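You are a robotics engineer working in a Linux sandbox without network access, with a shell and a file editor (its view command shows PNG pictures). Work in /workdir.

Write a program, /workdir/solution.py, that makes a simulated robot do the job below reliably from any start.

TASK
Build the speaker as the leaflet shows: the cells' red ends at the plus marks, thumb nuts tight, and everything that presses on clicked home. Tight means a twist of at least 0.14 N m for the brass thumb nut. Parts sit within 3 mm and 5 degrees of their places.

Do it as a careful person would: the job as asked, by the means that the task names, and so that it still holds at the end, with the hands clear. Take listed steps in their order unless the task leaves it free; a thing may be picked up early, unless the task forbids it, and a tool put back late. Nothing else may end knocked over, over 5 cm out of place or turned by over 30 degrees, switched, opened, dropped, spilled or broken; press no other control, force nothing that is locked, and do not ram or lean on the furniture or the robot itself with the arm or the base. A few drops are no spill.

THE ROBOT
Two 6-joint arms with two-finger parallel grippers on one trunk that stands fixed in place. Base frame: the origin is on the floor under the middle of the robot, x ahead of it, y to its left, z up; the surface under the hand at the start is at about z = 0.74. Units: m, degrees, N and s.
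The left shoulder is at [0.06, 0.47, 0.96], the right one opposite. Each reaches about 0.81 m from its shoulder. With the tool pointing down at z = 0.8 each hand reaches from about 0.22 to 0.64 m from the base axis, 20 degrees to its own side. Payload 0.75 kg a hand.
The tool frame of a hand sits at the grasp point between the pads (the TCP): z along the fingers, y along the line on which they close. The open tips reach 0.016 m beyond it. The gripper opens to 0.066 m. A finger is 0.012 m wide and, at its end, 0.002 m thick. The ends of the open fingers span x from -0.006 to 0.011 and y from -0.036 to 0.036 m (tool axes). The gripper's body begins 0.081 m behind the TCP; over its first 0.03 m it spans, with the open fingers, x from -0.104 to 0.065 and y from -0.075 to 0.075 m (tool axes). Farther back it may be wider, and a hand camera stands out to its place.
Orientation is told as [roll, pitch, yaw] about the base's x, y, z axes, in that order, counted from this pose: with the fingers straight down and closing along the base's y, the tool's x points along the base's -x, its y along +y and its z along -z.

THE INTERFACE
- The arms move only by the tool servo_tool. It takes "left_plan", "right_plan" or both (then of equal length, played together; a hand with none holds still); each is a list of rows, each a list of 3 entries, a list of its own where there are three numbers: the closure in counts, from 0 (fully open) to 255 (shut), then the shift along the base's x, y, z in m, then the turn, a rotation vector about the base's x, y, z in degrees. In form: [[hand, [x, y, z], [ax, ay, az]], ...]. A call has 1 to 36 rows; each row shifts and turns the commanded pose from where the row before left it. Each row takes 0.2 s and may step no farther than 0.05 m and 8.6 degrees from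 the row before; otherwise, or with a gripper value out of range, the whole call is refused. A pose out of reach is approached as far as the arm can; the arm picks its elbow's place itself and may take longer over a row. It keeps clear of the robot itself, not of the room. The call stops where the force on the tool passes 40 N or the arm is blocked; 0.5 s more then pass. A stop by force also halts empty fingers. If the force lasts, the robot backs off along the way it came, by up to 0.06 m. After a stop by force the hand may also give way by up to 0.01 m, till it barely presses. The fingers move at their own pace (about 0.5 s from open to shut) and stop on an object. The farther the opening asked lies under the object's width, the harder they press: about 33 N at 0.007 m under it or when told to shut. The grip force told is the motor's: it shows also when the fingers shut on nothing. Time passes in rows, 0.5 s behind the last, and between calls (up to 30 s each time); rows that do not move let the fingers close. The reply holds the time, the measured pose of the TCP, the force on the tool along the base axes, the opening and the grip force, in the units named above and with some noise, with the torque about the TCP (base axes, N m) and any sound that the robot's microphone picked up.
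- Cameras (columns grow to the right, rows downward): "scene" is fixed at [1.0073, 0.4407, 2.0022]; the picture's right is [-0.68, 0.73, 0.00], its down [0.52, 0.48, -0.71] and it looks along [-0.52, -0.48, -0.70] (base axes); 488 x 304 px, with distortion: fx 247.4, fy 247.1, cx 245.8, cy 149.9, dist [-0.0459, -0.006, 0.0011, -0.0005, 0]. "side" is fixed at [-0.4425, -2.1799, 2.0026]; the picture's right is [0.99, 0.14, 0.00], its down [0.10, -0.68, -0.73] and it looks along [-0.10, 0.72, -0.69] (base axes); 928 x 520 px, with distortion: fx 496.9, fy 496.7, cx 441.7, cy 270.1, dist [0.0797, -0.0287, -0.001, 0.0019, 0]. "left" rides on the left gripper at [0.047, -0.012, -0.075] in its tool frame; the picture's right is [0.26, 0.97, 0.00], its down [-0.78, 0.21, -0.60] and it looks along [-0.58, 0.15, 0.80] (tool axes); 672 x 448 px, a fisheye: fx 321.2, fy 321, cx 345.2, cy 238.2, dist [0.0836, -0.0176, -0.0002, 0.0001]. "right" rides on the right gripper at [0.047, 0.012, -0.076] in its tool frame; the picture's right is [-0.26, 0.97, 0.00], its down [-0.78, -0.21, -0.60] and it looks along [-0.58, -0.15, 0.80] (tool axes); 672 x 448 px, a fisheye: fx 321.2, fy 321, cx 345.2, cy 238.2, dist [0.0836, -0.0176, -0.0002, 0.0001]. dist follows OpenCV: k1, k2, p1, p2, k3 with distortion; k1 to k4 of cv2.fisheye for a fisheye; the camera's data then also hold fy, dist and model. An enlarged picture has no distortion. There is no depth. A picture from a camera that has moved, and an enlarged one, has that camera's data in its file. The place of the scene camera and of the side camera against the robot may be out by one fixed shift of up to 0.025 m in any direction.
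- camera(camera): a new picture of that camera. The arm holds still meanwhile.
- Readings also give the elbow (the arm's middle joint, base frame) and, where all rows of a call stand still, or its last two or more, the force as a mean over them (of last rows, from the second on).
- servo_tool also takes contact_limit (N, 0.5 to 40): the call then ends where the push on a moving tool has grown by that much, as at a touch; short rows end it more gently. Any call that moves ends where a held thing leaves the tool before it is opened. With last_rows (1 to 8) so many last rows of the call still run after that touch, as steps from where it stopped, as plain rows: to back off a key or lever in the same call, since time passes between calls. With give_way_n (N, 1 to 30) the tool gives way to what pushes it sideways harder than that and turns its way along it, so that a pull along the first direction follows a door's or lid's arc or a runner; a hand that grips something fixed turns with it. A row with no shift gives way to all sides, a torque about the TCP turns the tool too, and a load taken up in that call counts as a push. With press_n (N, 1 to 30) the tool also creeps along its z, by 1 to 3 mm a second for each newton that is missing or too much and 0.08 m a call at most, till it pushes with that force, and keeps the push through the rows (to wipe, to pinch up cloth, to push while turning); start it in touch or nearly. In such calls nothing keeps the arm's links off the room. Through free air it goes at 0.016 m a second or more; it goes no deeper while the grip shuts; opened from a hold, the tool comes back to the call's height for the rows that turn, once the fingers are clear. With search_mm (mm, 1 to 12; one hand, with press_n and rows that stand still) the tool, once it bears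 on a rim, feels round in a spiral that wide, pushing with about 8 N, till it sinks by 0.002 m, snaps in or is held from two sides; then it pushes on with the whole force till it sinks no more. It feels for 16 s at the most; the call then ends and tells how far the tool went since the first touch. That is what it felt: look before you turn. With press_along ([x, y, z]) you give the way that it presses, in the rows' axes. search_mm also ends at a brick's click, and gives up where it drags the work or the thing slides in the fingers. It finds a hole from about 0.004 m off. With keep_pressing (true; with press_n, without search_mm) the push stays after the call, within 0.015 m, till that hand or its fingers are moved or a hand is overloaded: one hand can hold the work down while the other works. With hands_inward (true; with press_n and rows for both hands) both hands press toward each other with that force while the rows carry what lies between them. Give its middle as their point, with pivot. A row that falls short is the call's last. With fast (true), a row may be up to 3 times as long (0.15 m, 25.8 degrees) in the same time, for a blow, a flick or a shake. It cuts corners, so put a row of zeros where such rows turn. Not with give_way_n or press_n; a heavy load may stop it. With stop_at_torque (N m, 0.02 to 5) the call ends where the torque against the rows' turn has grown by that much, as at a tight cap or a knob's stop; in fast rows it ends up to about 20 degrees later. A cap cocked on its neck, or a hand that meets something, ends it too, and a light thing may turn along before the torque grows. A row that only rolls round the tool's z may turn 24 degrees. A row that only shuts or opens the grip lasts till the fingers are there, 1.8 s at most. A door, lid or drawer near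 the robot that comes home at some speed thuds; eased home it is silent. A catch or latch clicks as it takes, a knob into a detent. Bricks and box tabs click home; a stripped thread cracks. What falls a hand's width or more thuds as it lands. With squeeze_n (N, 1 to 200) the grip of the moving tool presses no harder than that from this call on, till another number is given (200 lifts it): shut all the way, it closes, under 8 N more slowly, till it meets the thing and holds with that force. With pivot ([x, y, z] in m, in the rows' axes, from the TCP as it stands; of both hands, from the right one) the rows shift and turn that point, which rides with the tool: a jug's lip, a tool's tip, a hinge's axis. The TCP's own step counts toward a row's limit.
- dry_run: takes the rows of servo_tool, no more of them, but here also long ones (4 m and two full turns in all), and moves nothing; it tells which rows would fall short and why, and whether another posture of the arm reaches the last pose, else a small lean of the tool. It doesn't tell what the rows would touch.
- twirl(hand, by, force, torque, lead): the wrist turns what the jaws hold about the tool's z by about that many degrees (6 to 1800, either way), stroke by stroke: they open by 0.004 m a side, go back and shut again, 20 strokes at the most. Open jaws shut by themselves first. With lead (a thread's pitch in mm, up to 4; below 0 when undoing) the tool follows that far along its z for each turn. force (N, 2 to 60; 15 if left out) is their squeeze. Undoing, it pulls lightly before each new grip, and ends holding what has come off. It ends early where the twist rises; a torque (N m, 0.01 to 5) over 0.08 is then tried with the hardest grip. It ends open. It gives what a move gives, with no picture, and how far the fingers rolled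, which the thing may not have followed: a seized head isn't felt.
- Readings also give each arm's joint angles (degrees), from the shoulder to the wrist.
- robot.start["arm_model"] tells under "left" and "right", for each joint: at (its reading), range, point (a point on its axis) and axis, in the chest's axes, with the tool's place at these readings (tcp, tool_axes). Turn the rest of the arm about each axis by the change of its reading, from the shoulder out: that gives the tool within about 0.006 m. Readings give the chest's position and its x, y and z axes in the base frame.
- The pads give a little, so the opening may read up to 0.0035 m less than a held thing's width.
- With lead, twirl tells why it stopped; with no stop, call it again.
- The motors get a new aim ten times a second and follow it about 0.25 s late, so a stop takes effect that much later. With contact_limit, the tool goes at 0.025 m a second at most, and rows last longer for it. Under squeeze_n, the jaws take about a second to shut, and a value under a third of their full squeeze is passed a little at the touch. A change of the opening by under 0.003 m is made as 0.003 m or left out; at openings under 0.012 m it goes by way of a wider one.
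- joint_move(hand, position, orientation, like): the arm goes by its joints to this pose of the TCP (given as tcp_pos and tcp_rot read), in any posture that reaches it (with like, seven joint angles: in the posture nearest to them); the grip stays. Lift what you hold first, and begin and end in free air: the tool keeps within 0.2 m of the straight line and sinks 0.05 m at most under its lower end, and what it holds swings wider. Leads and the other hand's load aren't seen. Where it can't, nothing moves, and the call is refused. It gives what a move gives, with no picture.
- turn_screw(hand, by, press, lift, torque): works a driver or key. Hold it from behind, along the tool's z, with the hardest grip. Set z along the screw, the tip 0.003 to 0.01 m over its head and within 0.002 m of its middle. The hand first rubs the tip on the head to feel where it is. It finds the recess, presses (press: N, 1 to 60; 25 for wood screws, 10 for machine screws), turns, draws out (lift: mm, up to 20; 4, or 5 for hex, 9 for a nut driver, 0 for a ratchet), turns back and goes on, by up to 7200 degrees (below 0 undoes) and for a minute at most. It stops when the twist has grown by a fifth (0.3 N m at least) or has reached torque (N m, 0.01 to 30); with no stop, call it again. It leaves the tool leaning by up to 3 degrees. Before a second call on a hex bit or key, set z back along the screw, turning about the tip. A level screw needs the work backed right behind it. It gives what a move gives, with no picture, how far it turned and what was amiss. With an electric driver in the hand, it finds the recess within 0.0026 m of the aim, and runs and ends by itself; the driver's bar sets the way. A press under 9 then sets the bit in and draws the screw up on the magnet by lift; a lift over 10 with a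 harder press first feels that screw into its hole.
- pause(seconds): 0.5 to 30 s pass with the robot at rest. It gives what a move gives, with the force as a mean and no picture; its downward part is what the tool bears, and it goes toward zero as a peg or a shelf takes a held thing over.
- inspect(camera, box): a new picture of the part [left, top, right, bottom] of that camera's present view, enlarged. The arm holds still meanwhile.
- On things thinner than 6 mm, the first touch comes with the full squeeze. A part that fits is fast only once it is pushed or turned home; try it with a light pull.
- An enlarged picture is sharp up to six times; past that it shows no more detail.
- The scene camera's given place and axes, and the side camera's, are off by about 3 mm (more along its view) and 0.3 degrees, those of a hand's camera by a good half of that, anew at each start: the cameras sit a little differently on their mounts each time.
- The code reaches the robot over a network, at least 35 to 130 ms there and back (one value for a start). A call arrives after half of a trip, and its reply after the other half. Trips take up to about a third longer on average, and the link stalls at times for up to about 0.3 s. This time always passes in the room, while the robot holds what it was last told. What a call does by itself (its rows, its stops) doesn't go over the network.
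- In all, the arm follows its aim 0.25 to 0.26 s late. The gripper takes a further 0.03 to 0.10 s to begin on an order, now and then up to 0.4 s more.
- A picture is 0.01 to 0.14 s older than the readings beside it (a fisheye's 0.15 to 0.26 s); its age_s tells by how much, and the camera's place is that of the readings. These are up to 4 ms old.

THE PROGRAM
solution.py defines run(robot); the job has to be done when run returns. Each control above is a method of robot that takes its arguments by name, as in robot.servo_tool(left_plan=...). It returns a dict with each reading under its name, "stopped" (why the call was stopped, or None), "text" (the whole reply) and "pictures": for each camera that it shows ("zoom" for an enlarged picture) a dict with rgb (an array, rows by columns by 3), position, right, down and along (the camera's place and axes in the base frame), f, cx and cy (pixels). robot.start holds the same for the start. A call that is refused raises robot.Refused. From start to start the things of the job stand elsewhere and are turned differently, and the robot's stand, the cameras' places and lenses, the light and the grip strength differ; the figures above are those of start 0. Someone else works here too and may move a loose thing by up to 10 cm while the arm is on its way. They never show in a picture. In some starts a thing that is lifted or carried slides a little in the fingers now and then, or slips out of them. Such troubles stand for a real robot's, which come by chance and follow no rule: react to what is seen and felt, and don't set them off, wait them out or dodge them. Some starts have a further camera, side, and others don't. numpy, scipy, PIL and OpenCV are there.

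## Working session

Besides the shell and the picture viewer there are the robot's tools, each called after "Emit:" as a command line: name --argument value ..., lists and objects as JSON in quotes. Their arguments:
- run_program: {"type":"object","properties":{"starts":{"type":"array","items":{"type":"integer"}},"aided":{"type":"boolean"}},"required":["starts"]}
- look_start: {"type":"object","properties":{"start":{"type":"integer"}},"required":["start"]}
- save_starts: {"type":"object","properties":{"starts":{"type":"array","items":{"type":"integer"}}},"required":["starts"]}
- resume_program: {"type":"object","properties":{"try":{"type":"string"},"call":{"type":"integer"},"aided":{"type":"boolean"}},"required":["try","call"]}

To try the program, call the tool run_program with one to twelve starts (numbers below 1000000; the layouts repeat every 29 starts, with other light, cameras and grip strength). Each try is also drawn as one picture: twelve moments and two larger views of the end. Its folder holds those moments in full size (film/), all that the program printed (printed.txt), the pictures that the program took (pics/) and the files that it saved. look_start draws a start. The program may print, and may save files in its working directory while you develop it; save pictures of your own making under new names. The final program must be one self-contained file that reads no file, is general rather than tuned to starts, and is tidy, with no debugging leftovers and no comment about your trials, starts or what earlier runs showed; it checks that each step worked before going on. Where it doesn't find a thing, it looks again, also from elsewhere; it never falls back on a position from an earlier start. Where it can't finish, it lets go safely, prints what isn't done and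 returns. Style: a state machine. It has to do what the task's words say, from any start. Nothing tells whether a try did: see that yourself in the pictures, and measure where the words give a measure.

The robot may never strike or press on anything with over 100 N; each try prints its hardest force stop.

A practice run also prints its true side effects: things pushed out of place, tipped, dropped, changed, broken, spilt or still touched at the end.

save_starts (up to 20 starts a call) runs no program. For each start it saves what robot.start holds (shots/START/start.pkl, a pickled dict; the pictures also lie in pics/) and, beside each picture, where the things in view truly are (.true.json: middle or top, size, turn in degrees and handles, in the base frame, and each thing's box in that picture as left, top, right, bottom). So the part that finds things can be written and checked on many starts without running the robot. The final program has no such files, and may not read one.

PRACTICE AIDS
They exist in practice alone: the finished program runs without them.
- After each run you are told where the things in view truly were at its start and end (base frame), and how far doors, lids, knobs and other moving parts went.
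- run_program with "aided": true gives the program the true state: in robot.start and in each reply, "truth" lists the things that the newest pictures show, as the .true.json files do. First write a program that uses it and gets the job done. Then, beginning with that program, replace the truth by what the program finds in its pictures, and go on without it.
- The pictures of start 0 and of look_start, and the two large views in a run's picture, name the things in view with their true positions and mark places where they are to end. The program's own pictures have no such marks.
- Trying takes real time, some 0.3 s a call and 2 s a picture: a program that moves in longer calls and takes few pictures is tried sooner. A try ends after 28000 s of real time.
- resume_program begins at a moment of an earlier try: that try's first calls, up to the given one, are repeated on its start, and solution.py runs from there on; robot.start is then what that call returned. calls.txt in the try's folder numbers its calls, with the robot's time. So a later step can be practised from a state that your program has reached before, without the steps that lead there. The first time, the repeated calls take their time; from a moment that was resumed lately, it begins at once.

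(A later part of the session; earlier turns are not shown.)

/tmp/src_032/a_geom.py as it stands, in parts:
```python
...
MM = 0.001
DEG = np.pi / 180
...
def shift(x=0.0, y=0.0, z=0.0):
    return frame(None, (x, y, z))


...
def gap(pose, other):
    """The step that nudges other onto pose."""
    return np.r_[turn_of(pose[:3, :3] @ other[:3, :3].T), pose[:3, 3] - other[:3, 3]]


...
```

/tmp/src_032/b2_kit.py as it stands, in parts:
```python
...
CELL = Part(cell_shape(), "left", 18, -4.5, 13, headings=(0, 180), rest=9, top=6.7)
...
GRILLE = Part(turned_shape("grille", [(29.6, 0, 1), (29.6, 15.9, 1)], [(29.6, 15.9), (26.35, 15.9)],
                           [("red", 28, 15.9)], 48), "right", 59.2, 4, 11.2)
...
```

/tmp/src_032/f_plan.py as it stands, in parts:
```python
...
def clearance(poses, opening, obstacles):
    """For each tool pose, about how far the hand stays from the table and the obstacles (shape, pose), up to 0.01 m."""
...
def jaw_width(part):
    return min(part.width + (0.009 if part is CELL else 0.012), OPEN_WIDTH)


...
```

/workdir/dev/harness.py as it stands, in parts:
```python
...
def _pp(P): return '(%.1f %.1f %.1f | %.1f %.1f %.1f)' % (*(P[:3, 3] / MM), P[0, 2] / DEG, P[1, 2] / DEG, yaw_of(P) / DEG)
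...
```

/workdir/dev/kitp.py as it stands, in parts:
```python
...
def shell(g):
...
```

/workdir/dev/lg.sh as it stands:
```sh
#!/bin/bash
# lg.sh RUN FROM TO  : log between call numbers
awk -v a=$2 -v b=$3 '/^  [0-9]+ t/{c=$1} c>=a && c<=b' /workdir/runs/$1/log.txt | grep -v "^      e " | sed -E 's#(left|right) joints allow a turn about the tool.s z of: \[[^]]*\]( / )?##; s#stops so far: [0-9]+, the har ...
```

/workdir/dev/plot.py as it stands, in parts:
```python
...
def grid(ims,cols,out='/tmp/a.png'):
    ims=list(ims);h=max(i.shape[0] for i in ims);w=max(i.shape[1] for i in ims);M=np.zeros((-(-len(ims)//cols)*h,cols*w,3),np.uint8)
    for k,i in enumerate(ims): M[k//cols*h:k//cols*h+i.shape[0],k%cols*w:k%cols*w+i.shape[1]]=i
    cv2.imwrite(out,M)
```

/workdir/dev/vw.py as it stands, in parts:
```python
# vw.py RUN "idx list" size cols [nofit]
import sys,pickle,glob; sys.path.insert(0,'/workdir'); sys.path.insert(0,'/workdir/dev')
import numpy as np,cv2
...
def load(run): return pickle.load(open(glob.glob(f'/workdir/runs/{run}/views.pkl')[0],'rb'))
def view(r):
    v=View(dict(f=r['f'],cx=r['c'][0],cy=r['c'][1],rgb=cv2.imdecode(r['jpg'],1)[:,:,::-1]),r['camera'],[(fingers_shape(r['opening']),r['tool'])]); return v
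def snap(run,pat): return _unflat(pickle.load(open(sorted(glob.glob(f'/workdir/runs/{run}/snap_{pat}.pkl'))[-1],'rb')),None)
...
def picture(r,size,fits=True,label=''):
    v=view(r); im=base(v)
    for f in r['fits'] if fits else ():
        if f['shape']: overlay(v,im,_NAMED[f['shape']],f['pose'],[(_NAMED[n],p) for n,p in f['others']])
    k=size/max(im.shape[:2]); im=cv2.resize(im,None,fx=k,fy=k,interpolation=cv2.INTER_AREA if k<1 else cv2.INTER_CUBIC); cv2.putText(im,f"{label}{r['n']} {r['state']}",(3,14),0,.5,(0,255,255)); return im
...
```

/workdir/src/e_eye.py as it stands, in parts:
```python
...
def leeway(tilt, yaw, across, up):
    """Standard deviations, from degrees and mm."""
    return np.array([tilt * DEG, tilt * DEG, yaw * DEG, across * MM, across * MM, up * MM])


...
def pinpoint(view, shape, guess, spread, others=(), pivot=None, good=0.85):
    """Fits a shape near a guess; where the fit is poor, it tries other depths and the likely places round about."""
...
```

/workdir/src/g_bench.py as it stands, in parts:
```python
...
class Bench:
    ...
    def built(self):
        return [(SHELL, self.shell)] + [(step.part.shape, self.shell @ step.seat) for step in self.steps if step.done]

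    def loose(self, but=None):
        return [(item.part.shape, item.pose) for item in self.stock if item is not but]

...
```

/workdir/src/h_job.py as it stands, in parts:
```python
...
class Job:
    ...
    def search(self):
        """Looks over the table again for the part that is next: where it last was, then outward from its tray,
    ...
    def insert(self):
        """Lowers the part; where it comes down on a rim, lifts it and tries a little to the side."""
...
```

View /tmp/a.png

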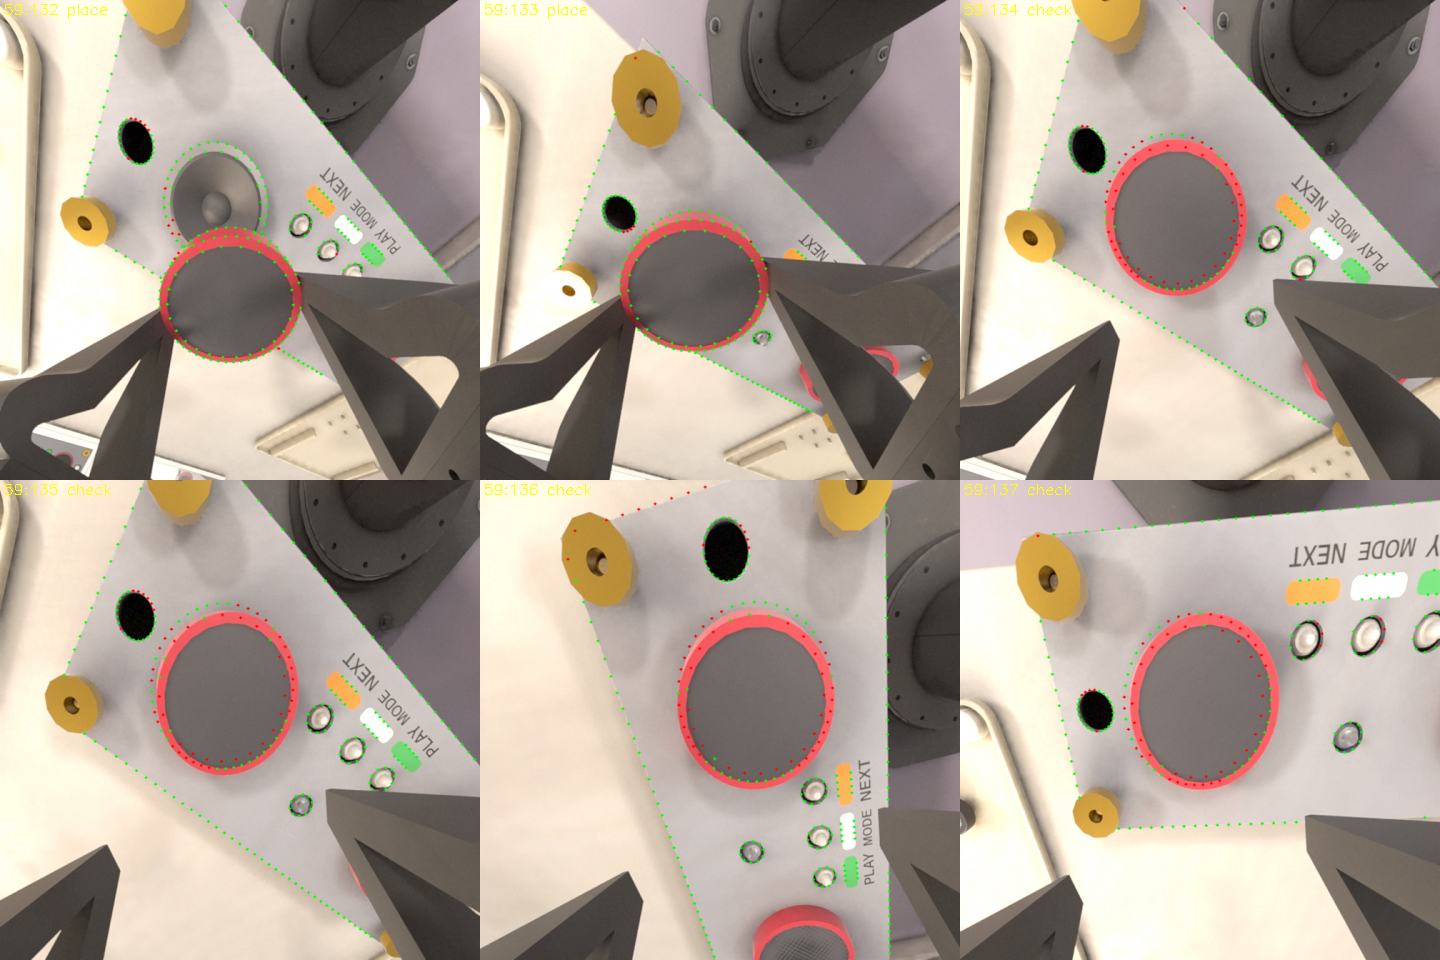

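```bash
cd /workdir; cat > /tmp/t7.py <<'E'
import sys; sys.path.insert(0,'/workdir/dev')
from vw import *
V=load('034_start59')
print=_print0
for i in (133,134,135,137,143,150,180,200,220):
    T=V[i]['truth']
    print(i,V[i]['state'],[(t['name'],np.round(np.array(t['centre'])*1000,1),t.get('tilt')) for t in T if 'grille' in t['name']] if isinstance(T,list) else {k:(np.round(np.array(t['centre'])*1000,1),t.get('tilt')) for k,t in T.items() if 'grille' in k})
job=snap('034_start59','0715_check'); b=job.bench; st=job.step
for i in (134,135,136,137):
    v=view(V[i]); seat=b.shell@st.seat
    for rise in (0,5.6*MM,11.2*MM):
        s=pinpoint(v,GRILLE.shape,shift(z=rise)@seat,leeway(3,2,2,4),b.built()); print(i,rise,'%.2f'%s.score,gap(s.pose,seat)/np.repeat([DEG,MM],3))
E
timeout 200 python3 /tmp/t7.py
```

```text
133 place [('round grille', array([380.,  68., 798.]), 0), ('round grille', array([377., -71., 821.]), 1)]
134 check [('round grille', array([380.,  68., 798.]), 0), ('round grille', array([378., -66., 803.]), 9)]
135 check [('round grille', array([380.,  68., 798.]), 0), ('round grille', array([378., -66., 803.]), 9)]
137 check [('round grille', array([380.,  68., 798.]), 0), ('round grille', array([378., -66., 803.]), 9)]
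143 search [('round grille', array([380.,  68., 798.]), 0), ('round grille', array([378., -66., 803.]), 9)]
150 search [('round grille', array([380.,  68., 798.]), 0), ('round grille', array([378., -66., 803.]), 9)]
180 search [('round grille', array([380.,  68., 798.]), 0), ('round grille', array([378., -66., 803.]), 9)]
200 place [('round grille', array([379.,  67., 798.]), 0), ('round grille', array([378., -67., 803.]), 9)]
220 search [('round grille', array([379.,  67., 798.]), 0), ('round grille', array([378., -67., 803.]), 9)]
134 0 0.26 [ 0.44 -0.37 -0.    0.29 -0.35 -0.1 ]
134 0.0056 1.00 [-8.2  -0.39  0.03  0.84  0.34  5.57]
134 0.0112 1.00 [-8.27 -0.3   0.03  0.82  0.32  5.62]
135 0 0.78 [-1.84 -0.42  0.01  0.7   0.89  5.6 ]
135 0.0056 0.99 [-8.8  -0.34  0.04  0.76  0.02  6.05]
135 0.0112 0.75 [-2.59 -0.03  0.01  0.61  0.68  6.04]
136 0 0.41 [-0.17  0.17  0.    0.59  0.26 -3.63]
136 0.0056 0.71 [-1.2   0.11  0.01  0.52  0.58  6.51]
136 0.0112 0.71 [-1.7   0.07  0.01  0.53  0.44  6.76]
137 0 0.27 [ 0.19  0.05 -0.    0.01 -0.25 -0.78]
137 0.0056 0.99 [-6.94 -0.17  0.02  0.93  0.51  5.61]
137 0.0112 0.99 [-7.04 -0.09  0.02  0.91  0.49  5.69]
```

```bash
cd /workdir; cat > /tmp/t8.py <<'E'
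import glob,re
n=0
for f in sorted(glob.glob('/workdir/runs/03[1-4]_*/log.txt')):
    cur=None
    for l in open(f):
        if l.startswith('STATE'):
            if cur:
                n+=1
                if len(cur[1])>1: print(f.split('/')[3][:11].replace('start',''),cur[0],' | '.join(cur[1]),'->',l.split()[1])
            cur=(l.split()[6],[]) if l.split()[1]=='insert' else None
        elif cur and 'miss' in l and l.strip().startswith('left'):
            v=[float(x) for x in re.findall(r'-?\d+\.?\d*',l.split('miss')[1])]
            cur[1].append('%.1f,%.1f h%.0f'%(v[3],v[4],v[5]))
print(n)
E
python3 /tmp/t8.py
```

```text
031_1 grille 0.7,2.0 h9 | 2.1,1.1 h1 -> press
031_1 grille 0.7,1.4 h9 | 2.5,1.8 h9 | -1.3,0.7 h9 | 0.1,2.5 h11 | 0.5,-1.1 h0 -> press
031_1 white -0.1,0.1 h8 | 1.7,1.6 h2 -> press
031_1 orange 1.3,1.6 h5 | 2.2,1.1 h-1 -> press
031_12 white 1.8,2.0 h8 | 2.3,2.5 h8 | -1.3,-0.1 h1 -> press
031_14 volume 0.6,0.2 h7 | 2.7,1.5 h1 -> press
031_14 green 0.5,0.8 h5 | 2.7,1.3 h-1 -> press
031_22 grille 1.0,1.0 h9 | 1.6,0.8 h9 | -0.8,0.3 h10 | 1.0,2.4 h12 | 0.9,-0.5 h9 | -0.6,1.7 h11 | 1.7,0.6 h10 -> recover
031_22 tweeter 0.5,1.6 h7 | 2.3,0.6 h6 | 0.8,-0.3 h5 -> press
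031_22 tweeter 0.2,-0.0 h9 | 2.2,1.2 h11 | -1.5,-1.3 h7 | 1.9,2.3 h10 | 1.4,-0.4 h6 | -1.1,-0.1 h6 | 1.7,-0.3 h7 -> recover
031_22 tweeter 1.5,1.0 h10 | 2.7,2.2 h12 | -0.4,-0.5 h6 | -0.1,1.1 h9 | 0.2,-1.3 h7 | -0.8,-0.2 h6 | 2.5,-0.8 h7 -> recover
031_22 tweeter 0.7,-0.1 h9 | 1.4,0.7 h10 | -0.6,-0.8 h8 | 0.6,2.4 h13 | -0.3,-1.9 h6 | -1.0,1.1 h10 | 0.6,-2.1 h7 -> recover
031_22 tweeter 0.6,0.6 h10 | 2.1,0.4 h9 | -1.1,-0.6 h6 | 1.1,1.2 h10 | 0.1,-1.4 h7 | -0.3,1.2 h9 | 1.2,-0.2 h8 -> recover
031_22 tweeter 0.7,-0.3 h10 | 1.9,0.6 h11 | -1.1,0.4 h10 | 0.2,1.9 h13 | 0.5,-1.7 h6 | -0.6,0.8 h10 | 1.0,-1.9 h7 -> recover
031_3 front 0.7,-0.8 h13 | 2.8,0.9 h13 | -1.6,-1.3 h12 | 0.1,2.3 h13 | 1.1,-2.1 h13 | -1.5,1.0 h-1 -> press
031_3 grille 0.8,-0.1 h9 | 1.5,1.2 h2 -> press
031_3 grille 0.6,0.7 h12 | 1.0,1.9 h12 | -0.9,-0.8 h10 | 0.7,1.5 h12 | -0.1,-1.7 h2 -> press
031_3 orange -0.1,2.0 h7 | 1.2,1.0 h8 | -0.4,-0.8 h2 -> press
031_7 cell 1.1,-0.4 h14 | 1.1,0.9 h7 -> press
031_7 front 0.8,-1.8 h13 | 2.4,-1.0 h14 | -0.1,-0.8 h4 -> press
031_7 grille 0.6,0.2 h10 | 1.8,2.0 h10 | -0.5,-0.5 h10 | 0.7,3.2 h12 | -0.1,-0.2 h10 | -1.2,2.1 h12 | 2.5,-0.5 h2 -> press
031_7 grille -0.7,0.0 h10 | 1.1,0.6 h7 -> press
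031_7 volume 0.1,1.0 h7 | 2.8,0.6 h7 | -0.3,1.2 h7 | 1.6,0.7 h2 -> press
031_9 grille 0.1,0.1 h9 | 1.5,1.2 h9 | -0.5,0.8 h6 -> press
031_9 grille 1.2,1.5 h12 | 1.7,1.8 h12 | -0.8,0.1 h10 | 0.8,1.9 h12 | 0.3,-0.9 h11 | -0.5,1.4 h11 | 1.4,-0.3 h11 -> recover
031_9 grille 1.0,0.4 h12 | 1.4,0.6 h11 | 0.2,0.6 h2 -> press
032_29 front 0.7,-0.4 h13 | 2.3,0.2 h2 -> press
032_29 grille 1.0,1.4 h9 | 3.2,2.6 h8 -> press
032_29 grille -0.2,0.9 h10 | 1.3,1.9 h10 | -0.6,0.2 h10 | 0.6,1.3 h2 -> press
032_32 front -1.1,-1.5 h13 | 2.0,0.0 h13 | -1.1,-0.6 h2 -> press
032_32 thumb 2.1,1.0 h10 | 2.6,3.1 h10 | -0.3,-0.4 h6 -> press
032_32 grille 1.0,1.4 h9 | 1.8,0.9 h10 | -0.3,-0.3 h10 | 0.7,1.7 h11 | 1.0,-0.5 h9 | -0.3,1.9 h10 | 1.8,0.2 h11 -> recover
032_40 grille 1.0,0.8 h11 | 1.9,1.5 h11 | 0.0,0.6 h10 | 0.1,2.0 h11 | 0.7,-0.5 h12 | -1.3,1.3 h2 -> press
032_40 white 0.9,0.8 h7 | 0.7,1.8 h7 | -1.4,0.5 h0 -> press
032_44 front 0.7,-0.7 h15 | 1.7,0.4 h15 | -1.2,-1.4 h14 | 0.9,0.4 h15 | 0.5,-2.6 h15 | -1.4,0.3 h1 -> press
032_44 thumb -0.0,0.8 h9 | 1.4,2.6 h9 | -1.2,-0.9 h9 | 0.8,2.5 h9 | 0.2,-1.1 h9 | -0.9,1.6 h9 | 1.8,-0.1 h5 -> press
032_47 thumb 0.7,0.7 h9 | 2.9,2.3 h9 | -1.0,0.6 h9 | 1.3,1.9 h9 | 0.2,-1.5 h4 -> press
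032_47 thumb 0.4,1.3 h10 | 2.4,1.3 h9 | 0.1,-1.1 h5 -> press
032_47 grille 0.3,1.4 h10 | 1.1,1.1 h2 -> press
032_49 grille 0.1,1.1 h10 | 1.2,0.9 h2 -> press
032_50 cell 0.6,-0.7 h12 | 1.1,0.7 h5 -> press
032_50 front 1.6,-1.0 h13 | 1.4,0.6 h1 -> press
032_50 thumb 1.1,-1.2 h10 | 1.9,-0.3 h10 | -0.2,-1.1 h10 | -0.7,1.9 h5 -> press
032_50 thumb 0.5,-0.9 h10 | 2.6,-1.3 h9 | 0.1,0.9 h5 -> press
032_50 thumb 0.4,0.1 h10 | 1.8,1.4 h10 | -0.9,-0.1 h10 | -0.6,1.9 h6 -> press
032_50 thumb -0.7,-0.6 h10 | 1.4,1.2 h10 | -1.1,-0.4 h6 -> press
032_50 orange -0.5,0.3 h5 | 0.5,2.0 h-0 -> press
032_52 thumb 0.1,-0.3 h9 | 2.2,-0.2 h9 | -0.9,-1.3 h9 | -0.7,1.4 h5 -> press
032_52 grille 1.1,1.9 h10 | 1.4,1.1 h12 | -0.7,1.7 h10 | -0.0,2.4 h12 | 0.7,0.1 h10 | -1.7,1.8 h12 | 2.2,1.7 h12 -> recover
032_52 grille 0.5,0.5 h10 | 2.2,0.8 h12 | -1.5,0.4 h2 -> press
032_52 grille 0.3,-0.1 h10 | 1.1,1.5 h12 | 0.6,-0.6 h12 | 0.1,1.6 h2 -> press
034_16 cell 0.6,-0.8 h11 | 1.0,0.8 h6 -> press
034_16 thumb -0.4,0.9 h8 | 0.8,1.4 h4 -> press
034_16 thumb 0.3,-0.1 h8 | 1.4,1.0 h5 -> press
034_16 volume 1.1,0.8 h5 | 1.9,1.8 h-0 -> press
034_34 front -0.6,-0.7 h16 | 2.2,-0.2 h17 | 1.0,-1.5 h16 | 0.6,0.5 h16 | 0.1,-3.0 h16 | -0.6,-0.4 h16 | 2.1,-2.2 h17 -> recover
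034_34 thumb 0.1,1.5 h8 | 1.1,0.1 h4 -> press
034_34 thumb 1.3,-1.1 h10 | 1.6,0.5 h6 -> press
034_34 grille 0.7,0.3 h9 | 0.4,0.5 h3 -> press
034_34 tweeter -0.2,-1.1 h6 | 1.8,0.7 h6 | 0.0,0.5 h0 -> press
034_37 thumb 1.4,1.7 h10 | 1.3,1.5 h10 | 0.1,0.5 h10 | 2.1,3.5 h10 | -0.3,-1.6 h10 | 0.2,2.4 h10 | 1.3,0.4 h10 -> recover
034_37 thumb -0.7,0.1 h10 | 2.3,0.9 h10 | 0.0,0.5 h10 | 1.4,1.8 h10 | 0.9,-0.2 h10 | -2.1,0.7 h6 -> press
034_37 grille 0.3,0.5 h10 | 1.7,0.8 h12 | -0.4,0.1 h10 | 0.5,2.9 h10 | 1.0,-0.8 h10 | -0.7,1.9 h10 | 1.6,0.1 h12 -> recover
034_37 grille -0.1,0.1 h10 | 2.4,1.5 h12 | -1.1,0.1 h2 -> press
034_37 white 0.6,0.1 h6 | 3.0,2.6 h6 | -0.5,0.5 h-0 -> press
034_37 orange 1.2,1.2 h7 | 3.2,1.6 h7 | -1.1,0.2 h1 -> press
034_46 thumb 1.6,-0.8 h10 | 0.1,-0.5 h9 | -1.1,-1.4 h10 | -0.6,1.2 h5 -> press
034_46 thumb -0.1,0.2 h9 | 1.7,1.4 h9 | -0.0,-0.8 h9 | -0.5,1.6 h5 -> press
034_46 grille 0.2,0.9 h10 | 2.5,1.8 h12 | -1.3,-0.3 h2 -> press
034_46 grille 1.5,1.9 h12 | 2.0,1.5 h12 | -0.9,-0.1 h10 | 1.6,1.7 h12 | 1.4,-0.5 h12 | 0.4,1.6 h6 -> press
034_52 thumb 1.6,1.3 h8 | 1.8,2.6 h8 | -1.5,-0.1 h8 | -0.2,1.6 h3 -> press
034_52 grille 1.2,2.8 h10 | 2.0,1.2 h12 | -1.6,-0.6 h11 | -0.8,1.1 h2 -> press
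034_52 orange 1.1,1.4 h6 | 2.1,1.5 h6 | -0.8,-0.1 h0 -> press
034_59 grille 2.1,1.1 h11 | 1.5,0.5 h5 -> press
034_6 orange -0.3,1.4 h5 | 1.6,0.7 h-1 -> press
034_68 thumb 0.8,-1.6 h10 | 2.1,0.2 h5 -> press
034_68 volume 0.5,0.8 h11 | 2.5,2.4 h7 | 0.9,-0.4 h-0 -> press
034_68 green -0.1,2.9 h7 | 2.2,2.0 h1 -> press
034_68 orange 0.5,1.1 h8 | 2.2,0.8 h2 -> press
408
```

```bash
cd /workdir; grep -n "STATE\|plan\|^!!" runs/034_start77/log.txt | sed -n 14,34p; c=$(grep "STATE pick" runs/034_start77/log.txt | sed -n 3p | awk '{print $4}'); dev/lg.sh 034_start77 $((c-2)) $((c+12)) 200
```

```text
307:STATE choose call 128 step 0 cell left t220 real327
308: plan left lean 22 spot None
309:STATE pick call 128 step 1 cell left t220 real328
334:STATE place call 141 step 1 cell left t237 real350
337:!! place: the left arm was stopped: TEST DROP
338:STATE recover call 143 step 1 cell left t241 real354
341:STATE search call 145 step 1 cell left t244 real356
363:STATE choose call 147 step 1 cell left t248 real362
364: plan left lean 22 spot None
365:STATE pick call 147 step 1 cell left t248 real363
375:!! pick: the left arm falls short of a pose
376:STATE recover call 152 step 1 cell left t259 real374
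382:STATE choose call 156 step 1 cell left t265 real381
383: plan left lean 17 spot None
384:STATE pick call 156 step 1 cell left t265 real382
398:!! pick: the left arm falls short of a pose
399:STATE recover call 163 step 1 cell left t274 real392
405:STATE choose call 167 step 1 cell left t280 real399
406: plan left lean 12 spot None
407:STATE pick call 167 step 1 cell left t280 real400
417:!! pick: the left arm falls short of a pose
 145 t244 l n2 d[-0. 0. -0.] -> p[328.2 83.8 874.5] F[1. 0.2 -0.2] T[-0.07 0.03 0.01] o12.0 g0 
STATE search call 145 step 1 cell left t244 real356
 146 t248 l n19 d[9.4 14.9 100.8] -> p[339.2 96.5 973.9] F[-6.3 9.1 -2.8] T[-0.25 -0.06 0.02] o12.0 g0 
 view 42 left call 147 (342.1 87.6 973.7 | -0.3 2.4 170.2)
 spot cell s0.76 (354.5 126.4 751.8 | -0.0 0.2 97.5) 
 spot cell s0.67 (353.5 125.1 756.8 | -0.0 0.3 97.4) 
 shell (288.2 -12.2 741.4 | 0.2 0.3 -90.5) edge 0.22463934853460352 trays ['(410.2 315.0 740.0 | 0.0 0.0 5.7)', '(436.7 -321.3 740.0 | 0.0 0.0 0.5)']
 stock front panel 1.00 (504.8 324.4 758.0 | 0.0 0.0 -84.3)
 stock grille 1.00 (457.3 -381.0 744.0 | 0.0 -0.0 -0.0)
 stock tweeter 0.85 (391.0 -393.5 741.1 | -0.1 0.1 -0.0)
 stock tweeter 0.93 (398.9 -227.2 740.7 | 0.1 -0.1 -0.0)
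 stock green cap 0.95 (337.8 -378.9 742.9 | 0.2 0.2 0.0)
 stock white cap 0.89 (345.1 -246.9 744.9 | 0.2 -0.2 -0.0)
 stock orange cap 0.95 (337.7 -323.9 743.9 | 0.0 -0.0 -0.0)
 stock driver 0.87 (543.6 -381.8 742.9 | -0.1 0.0 -0.0)
 stock driver 0.95 (543.2 -263.6 743.3 | -0.1 0.4 -0.0)
 stock grille 0.99 (457.7 -263.0 744.9 | 0.1 0.2 0.0)
 stock volume knob 0.52 (568.1 -431.8 753.4 | 47.5 -32.0 146.0)
 stock amplifier board 0.80 (312.5 393.8 757.4 | -0.2 0.2 -48.4)
 stock thumb nut 0.83 (321.3 274.9 741.6 | -0.0 0.3 -0.0)
 stock thumb nut 0.81 (315.4 333.9 742.3 | 0.1 -0.4 0.0)
 stock thumb nut 0.94 (327.1 216.9 742.9 | -0.2 0.0 -0.0)
 stock cell 0.76 (354.5 126.4 751.8 | -0.0 0.2 97.5)
STATE choose call 147 step 1 cell left t248 real362
 plan left lean 22 spot None
STATE pick call 147 step 1 cell left t248 real363
 148 t252 l n3 d[0. 0. 0.] -> p[339.2 96.4 974.1] F[-1.2 1.4 -0.9] T[-0.19 -0.11 -0.03] o27.0 g0 
 149 t256 l n15 d[11.4 30.8 -95.9] -> p[348.6 125.2 871.7] F[8.3 -7.7 -3.3] T[0.16 0.07 -0.1] o27.0 g0 
 150 t258 l n6 d[-2.3 1.4 -71.6] -> p[347.4 127.2 811.1] F[0.5 -1. 3.7] T[0.13 0.12 -0.16] o27.0 g0 
 view 43 left call 151 (354.1 120.1 811.3 | 2.7 -21.8 -82.7)
 pin cell s0.85 a0.85 sh1.00 t0.70 (354.1 124.1 749.6 | 0.2 -1.3 97.8) d[1.53 0.2 0.29 -0.38 -2.24 -2.23]
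 152 t259 l n4 d[-0.9 6.3 -30.6] -> p[358.1 129.4 800.9] F[-7.3 9.6 30.3] T[-0.06 0.56 -0.06] o27.0 g0 
!! pick: the left arm falls short of a pose
STATE recover call 152 step 1 cell left t259 real374
 153 t261 l n3 d[0. 0. 0.] -> p[358.5 129.2 800.8] F[-5.3 9.1 28.7] T[-0.04 0.53 -0.11] o27.0 g0 
 154 t262 l n5 d[4.8 -2.8 56.9] -> p[346.1 134.9 823.] F[-0.5 -0.5 -6.5] T[-0.15 -0.12 0.14] o27.0 g0 
 155 t265 l n11 d[-51.7 -134.1 134.7] -> p[300.7 -1.4 965.] F[-6.1 12.3 -3.6] T[-0.23 0. -0.02] o27.0 g0 
 view 44 left call 156 (302.5 -11.0 963.8 | 2.8 -3.6 -38.7)
 pin shell s0.89 a0.89 sh2.97 t1.00 (289.1 -12.2 741.6 | 0.2 0.2 -90.5) d[0.1 -0. 0.04 0.83 -0.09 0.29]
STATE choose call 156 step 1 cell left t265 real381
 plan left lean 17 spot None
STATE pick call 156 step 1 cell left t265 real382
 157 t268 l n3 d[0. 0. 0.] -> p[300.8 -1.7 965.1] F[-5.6 12.1 -3.3] T[-0.19 0.02 0.01] o27.0 g0 
 158 t269 l n5 d[50.5 126.1 -86.] -> p[351. 124.4 874.5] F[8.3 -7.3 -4.1] T[0.12 0.06 -0.1] o27.0 g0 
 159 t271 l n6 d[-4. -0.2 -76.8] -> p[348.6 122.8 809.8] F[0.5 0.7 3.9] T[0.11 0.2 -0.03] o27.0 g0 
 view 45 left call 160 (354.4 114.8 809.9 | 2.1 -15.8 -82.7)
 pin cell s0.86 a0.86 sh1.00 t0.80 (360.4 125.3 748.2 | -0.1 0.6 97.7) d[-1.92 -0.26 -0.06 6.31 1.16 -1.4]
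```

```bash
cd /workdir; timeout 100 python3 dev/vw.py 034_start77 "[42,43,45]" 520 3; cat > /tmp/t9.py <<'E'
import sys; sys.path.insert(0,'/workdir/dev')
from vw import *
print=_print0
V=load('034_start77')
for i in (42,43,44,45):
    print(i,[(t['name'],np.round(np.array(t['centre'])*1000,1),t.get('yaw'),t.get('tilt')) for t in V[i]['truth'] if 'cell' in t['name'] or 'shell' in t['name']])
job=snap('034_start77','0147_pick'); b=job.bench; arm=job.arm; it=job.item
obs=b.loose(it)+b.built()
for pose in (it.pose, V[43]['fits'][0]['pose']):
  for dz in (0,.01,.02,.03,0.04,0.05,.06):
    print(dz, clearance((shift(z=dz)@pose@arm.grip)[None],jaw_width(CELL),obs)/MM, _pp(shift(z=dz)@pose@arm.grip))
E
timeout 100 python3 /tmp/t9.py
```

```text
42 [('speaker shell', array([284.,  -7., 770.]), -90.0, 0), ('lithium cell', array([348., 132., 749.]), -82.0, 77), ('lithium cell', array([302.,  -7., 760.]), -91.0, 1)]
43 [('speaker shell', array([284.,  -7., 770.]), -90.0, 0), ('lithium cell', array([348., 132., 749.]), -82.0, 77), ('lithium cell', array([302.,  -7., 760.]), -91.0, 1)]
44 [('speaker shell', array([284.,  -7., 770.]), -90.0, 0), ('lithium cell', array([354., 133., 749.]), -82.0, 41), ('lithium cell', array([302.,  -7., 760.]), -91.0, 1)]
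45 [('speaker shell', array([284.,  -7., 770.]), -90.0, 0), ('lithium cell', array([354., 133., 749.]), -82.0, 41), ('lithium cell', array([302.,  -7., 760.]), -91.0, 1)]
0 [0.39] (354.3 127.7 765.8 | 2.8 -21.4 -82.5)
0.01 [0.42] (354.3 127.7 775.8 | 2.8 -21.4 -82.5)
0.02 [0.46] (354.3 127.7 785.8 | 2.8 -21.4 -82.5)
0.03 [0.51] (354.3 127.7 795.8 | 2.8 -21.4 -82.5)
0.04 [5.32] (354.3 127.7 805.8 | 2.8 -21.4 -82.5)
0.05 [10.] (354.3 127.7 815.8 | 2.8 -21.4 -82.5)
0.06 [10.] (354.3 127.7 825.8 | 2.8 -21.4 -82.5)
0 [-0.86] (353.9 125.1 763.6 | 2.7 -20.0 -82.2)
0.01 [-0.81] (353.9 125.1 773.6 | 2.7 -20.0 -82.2)
0.02 [-0.75] (353.9 125.1 783.6 | 2.7 -20.0 -82.2)
0.03 [-0.7] (353.9 125.1 793.6 | 2.7 -20.0 -82.2)
0.04 [3.09] (353.9 125.1 803.6 | 2.7 -20.0 -82.2)
0.05 [9.] (353.9 125.1 813.6 | 2.7 -20.0 -82.2)
0.06 [10.] (353.9 125.1 823.6 | 2.7 -20.0 -82.2)
```

View /tmp/a.png

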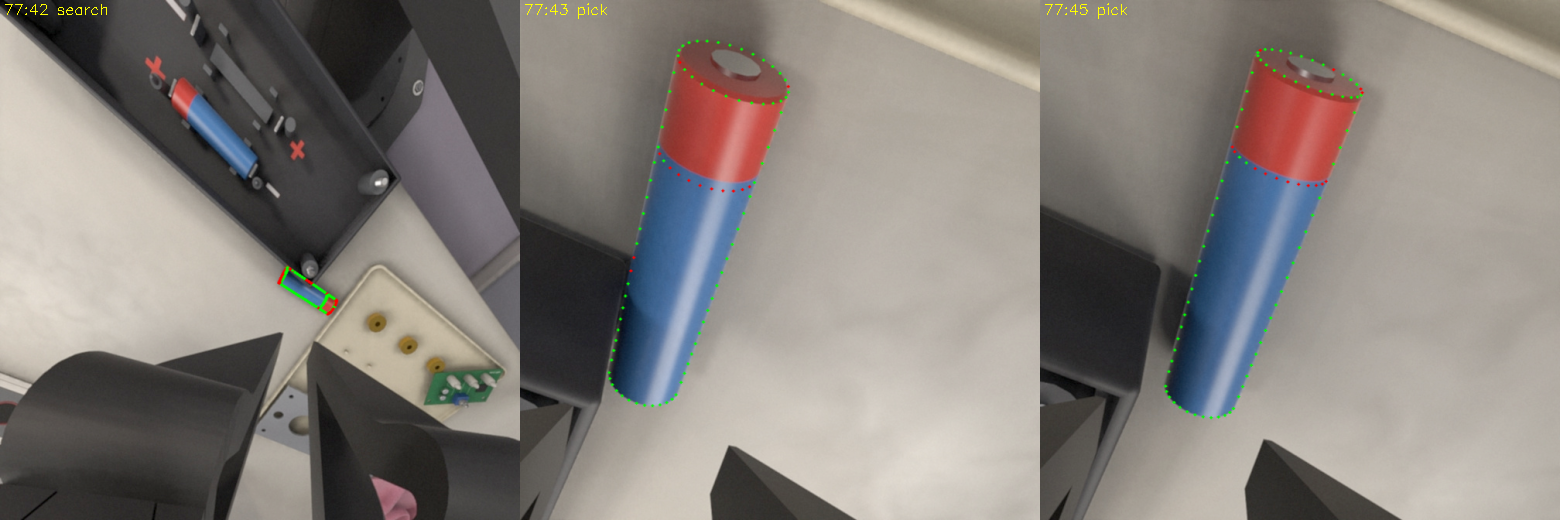

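```bash
cd /workdir; cat > dev/stuck.py <<'E'
# stuck.py RUN:STEP ... : last search view and first/last pick views of a step
import sys,re; sys.path.insert(0,'/workdir/dev')
from vw import *
print=_print0
ims=[]
for a in sys.argv[1:]:
    run,step=a.split(':'); V=load(run); idx=[]; st=None
    for l in open(f'/workdir/runs/{run}/log.txt'):
        if l.startswith('STATE'): w=l.split(); st=(w[1],w[5])
        m=re.match(r' view (\d+)',l)
        if m and st==('pick',step): idx.append(int(m.group(1)))
    sel=[idx[len(idx)//2],idx[-1]]
    print(a,idx)
    ims+=[picture(V[i],400,True,run.split('start')[-1]+':') for i in sel]
grid(ims,4)
E
timeout 200 python3 dev/stuck.py 034_start44:1 034_start46:7 034_start42:5 034_start42:6 034_start37:13 034_start46:13 034_start34:15 034_start62:3
```

```text
034_start44:1 [42, 43, 44, 46, 47, 54, 55, 57, 58, 60, 61, 63, 64, 66]
034_start46:7 [93, 94, 96, 97, 99, 100, 102, 103, 105, 106, 108, 109]
034_start42:5 [101, 102, 104, 105, 107, 108, 110, 111, 113, 114, 116, 117, 119, 120]
034_start42:6 [122, 123, 125, 126, 128, 129, 131, 132, 134, 135, 137, 138]
034_start37:13 [134, 135, 146, 147, 149, 150, 151, 153, 154, 156, 157, 159, 160]
034_start46:13 [148, 157, 166]
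034_start34:15 [154, 155, 157, 158, 159, 160, 161, 163, 164, 165, 166]
034_start62:3 [53, 54, 63]
```

View /tmp/a.png

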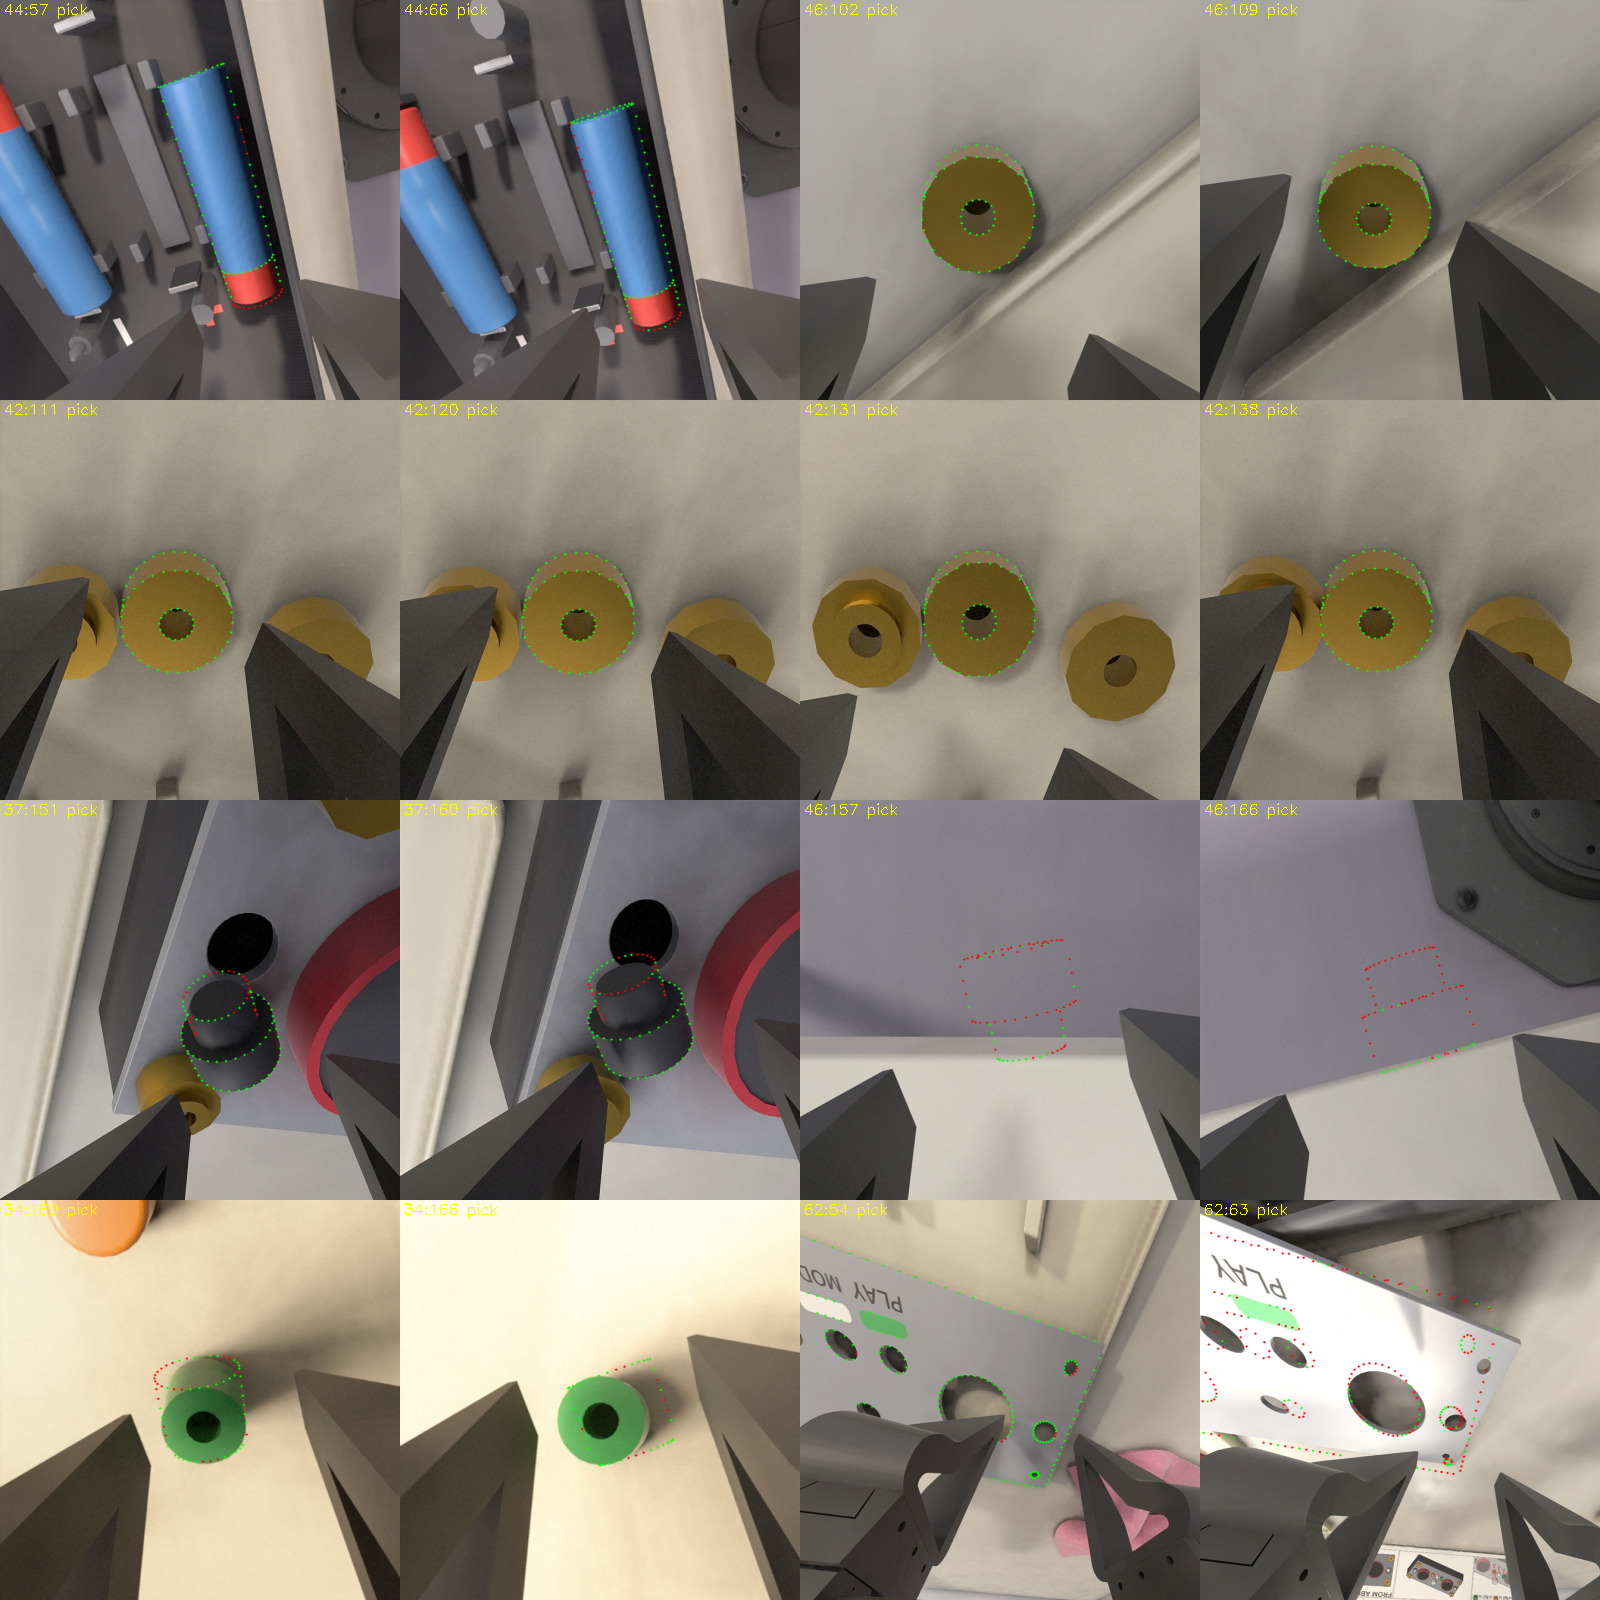

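```bash
cd /workdir; cat > /tmp/t10.py <<'E'
import glob,re
tot=0
for f in sorted(glob.glob('/workdir/runs/0[23][0-9]_*/log.txt')):
    L=open(f).read().split('\n'); picks=sum(l.startswith('STATE place') or l.startswith('STATE set_down') for l in L)
    out=[]
    st=None
    for i,l in enumerate(L):
        if l.startswith('STATE'): st=l.split()
        if l.startswith('!!') and ('left the fingers' in l or ('stopped in row' in l and ('left' in l[40:] or 'slip' in l or 'lost' in l))):
            z=[re.search(r'-> p\[([^\]]*)\]',x) for x in L[max(0,i-12):i]]; z=[m.group(1) for m in z if m]
            out.append(f"{st[1]}:{st[5]}:{st[6]} z{z[-1].split()[-1] if z else '?'}")
    if picks>3: tot+=1; print(f.split('/')[3],picks,out)
print(tot)
E
python3 /tmp/t10.py; grep -h "^!!.*stopped in" runs/03*/log.txt | cut -c1-200 | sed 's/[0-9]//g' | sort | uniq -c; cat src/b1_shape.py
```

```text
028_start19 6 []
029_start16 4 ['place:2:amplifier z823.1']
030_start1 8 []
030_start10 8 []
030_start12 9 []
030_start2 9 []
030_start22 8 []
030_start3 9 []
030_start4 9 []
030_start9 9 []
031_start1 14 []
031_start12 14 []
031_start14 14 []
031_start22 15 []
031_start3 13 []
031_start6 15 ['place:8:driver z882.']
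031_start7 14 []
031_start9 15 []
032_start29 18 []
032_start32 23 []
032_start37 8 []
032_start40 20 []
032_start44 9 ['recover:7:thumb z844.6', 'recover:7:thumb z875.', 'recover:7:thumb z877.4', 'recover:7:thumb z880.7', 'recover:7:thumb z879.', 'recover:7:thumb z888.4', 'recover:7:thumb z892.3', 'recover:7:thumb z901.3', 'recover:7:thumb z902.1', 'recover:7:thumb z903.9', 'recover:7:thumb z904.2', 'recover:7:thumb z903.']
032_start47 21 []
032_start49 20 []
032_start50 20 []
032_start52 19 []
034_start16 22 ['pick:0:cell z805.4']
034_start34 27 []
034_start37 26 ['place:5:thumb z882.5']
034_start42 9 ['place:2:amplifier z822.2']
034_start46 19 []
034_start52 24 []
034_start59 25 []
034_start6 21 []
034_start62 4 []
034_start68 25 ['place:5:thumb z879.1']
37
      2 !! pick: the left arm was stopped: stopped in row  (left hand): the held thing left the tool; the commanded pose is now the measured one
      1 !! pick: the right arm was stopped: stopped in row  (right hand): the force on the tool passed its limit at  N (the readings are from after the stop); the commanded pose is now the measured one
      2 !! place: the left arm was stopped: stopped in row  (left hand): the held thing left the tool; the commanded pose is now the measured one
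      1 !! place: the right arm was stopped: stopped in row  (right hand): the force on the tool passed its limit at  N (the readings are from after the stop); the commanded pose is now the measured one
      1 !! place: the right arm was stopped: stopped in row  (right hand): the held thing left the tool; the commanded pose is now the measured one
     12 !! recover: the left arm was stopped: stopped in row  (left hand): the force on the tool passed its limit at  N (the readings are from after the stop); the commanded pose is now the measured one
     14 !! recover: the right arm was stopped: stopped in row  (right hand): the force on the tool passed its limit at  N (the readings are from after the stop); the commanded pose is now the measured one


# ---------------------------------------------------------------- shapes

def ring_points(radius, z, count, x=0.0, y=0.0):
    angles = (np.arange(count) + 0.5) * 2 * np.pi / count
    return np.c_[x + radius * np.cos(angles), y + radius * np.sin(angles), np.full(count, z)]


def box_corners(low, high):
    return np.array([(x, y, z) for x in (low[0], high[0]) for y in (low[1], high[1]) for z in (low[2], high[2])], float)


def stroke(start, end, count):
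    """Edge samples (place and direction) along a line."""
    start, end = np.array(start, float), np.array(end, float)
    shares = (np.arange(count)[:, None] + 1) / (count + 1)
    return np.c_[start + shares * (end - start), np.tile(unit(end - start), (count, 1))]


class Shape:
    """What a rigid thing looks like: its edges, the convex blocks that hide what is behind them, and spots of
    known colour. It is described in mm and answers in m."""

    def __init__(self, name, low, high, round_about=None):
        self.name, self.round_about = name, round_about
        self.corners = box_corners(low, high) * MM
        self.middle = self.corners.mean(0)
        self.size = np.ptp(self.corners, axis=0)
        self.lines, self.top_lines, self.lathes, self.blocks, self.hulls, self.spots = [], [], [], [], [], []

    def mark(self, samples, top=True):
        self.lines.append(samples)
        if top:
            self.top_lines.append(samples)

    def outline(self, corners, z, spacing=4.0, top=True):
        for a, b in zip(corners, np.roll(corners, -1, axis=0)):
            self.mark(stroke((*a, z), (*b, z), max(1, int(np.linalg.norm(np.subtract(b, a)) / spacing))), top)

    def rectangle(self, x, y, z, half_x, half_y, spacing=4.0, top=True):
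        self.outline(np.array([(-1, -1), (1, -1), (1, 1), (-1, 1)]) * (half_x, half_y) + (x, y), z, spacing, top)

    def circle(self, x, y, z, radius, count, top=True):
        spokes = ring_points(1, 0, count)
        self.mark(np.c_[spokes * radius + (x, y, z), np.cross(UP, spokes)], top)

    def block(self, points):
        self.hulls.append(np.array(points, float) * MM)
        planes = ConvexHull(np.array(points, float)).equations
        planes = planes[np.unique(planes.round(4), axis=0, return_index=True)[1]]
        self.blocks.append(np.c_[planes[:, :3], (planes[:, 3] + 0.12) * MM])

    def box(self, x, y, half_x, half_y, bottom, top, spacing=None):
        self.block(box_corners((x - half_x, y - half_y, bottom), (x + half_x, y + half_y, top)))
        if spacing:
            self.rectangle(x, y, top, half_x, half_y, spacing)

    def lathe(self, profile, x=0.0, y=0.0, count=24, rotation=np.eye(3)):
        """A turned solid, from the bottom up, as (radius, height, whether a crease shows there)."""
        place = frame(rotation, (x, y, 0))
        self.lathes.append((np.array(profile, float), place, count))
        for (r0, z0, _), (r1, z1, _) in zip(profile, profile[1:]):
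            if z1 - z0 > 0.5:
                self.block(carry(place, np.r_[ring_points(r0, z0, 12), ring_points(r1, z1, 12)]))

    def colour(self, tone, points):
        self.spots += [(np.array(point, float) * MM, tone) for point in points]

    def edges(self, eye):
        """The edges that would show from this place of the shape's frame, if nothing hid them."""
        found = list(self.lines)
        for profile, place, count in self.lathes:
            samples = self.lathe_edges(profile, carry(inverse(place), eye / MM), count)
            found.append(np.c_[carry(place, samples[:, :3]), samples[:, 3:] @ place[:3, :3].T])
        return np.vstack(found) * (MM, MM, MM, 1, 1, 1) if found else np.zeros((0, 6))

    @staticmethod
    def lathe_edges(profile, eye, count):
        spokes = ring_points(1, 0, count)
        closed = np.r_[[(0, profile[0, 1])], profile[:, :2], [(0, profile[-1, 1])]]
        runs = np.diff(closed, axis=0)
        facing = runs[:, 1:] * (spokes @ eye - closed[:-1, :1]) - runs[:, :1] * (eye[2] - closed[:-1, 1:]) > 0
        found = []
        for k, (radius, z, crease) in enumerate(profile):
            shows = facing[k] | facing[k + 1] if crease else facing[k] ^ facing[k + 1]
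            found.append(np.c_[spokes * radius + UP * z, np.cross(UP, spokes)][shows])
        for (r0, z0, _), (r1, z1, _) in zip(profile, profile[1:]):
            if z1 - z0 > 2:
                cosine = (r0 + (r1 - r0) / (z1 - z0) * (eye[2] - z0)) / max(np.hypot(eye[0], eye[1]), 1e-6)
                for side in (-1, 1) if abs(cosine) < 0.95 else ():
                    spoke = about_z(np.arctan2(eye[1], eye[0]) + side * np.arccos(cosine))[:, 0]
                    steps = int(np.clip((z1 - z0) * count / (9 * max(r0, r1)), 1, 16))
                    found.append(stroke(spoke * r0 + UP * z0, spoke * r1 + UP * z1, steps))
        return np.vstack(found)

    def on_its_side(self, flank, keel):
        """The same turned shape, to be sought as it lies with its x axis about up."""
        other, eye = copy.copy(self), self.middle + (np.cos(keel), 0, np.sin(keel))
        edges, profile = self.edges(eye), self.lathes[0][0]
        other.top_lines, other.spots = [edges[~self.hides(eye, edges[:, :3])] / (MM, MM, MM, 1, 1, 1)], []
        for tone, z in flank or [(self.spots[0][1], z) for z in np.linspace(0, profile[-1, 1], 5)[1:-1]]:
            other.colour(tone, [(np.interp(z, profile[:, 1], profile[:, 0]) + 0.2, y, z) for y in (-2, 2)])
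        return other

    def hides(self, eye, points):
        """Which of these points of its frame lie behind or inside the shape, seen from the eye."""
        hidden = np.zeros(len(points), bool)
        for planes in self.blocks:
            at_eye = planes[:, :3] @ eye + planes[:, 3]
            slope = (points - eye) @ planes[:, :3].T
            crossing = -at_eye / np.where(np.abs(slope) < 1e-12, 1e-12, slope)
            enters = np.where(slope < 0, crossing, 0).max(1)
            leaves = np.where(slope >= 0, crossing, 1).min(1)
            hidden |= enters < np.minimum(leaves, 1)
        return hidden
```

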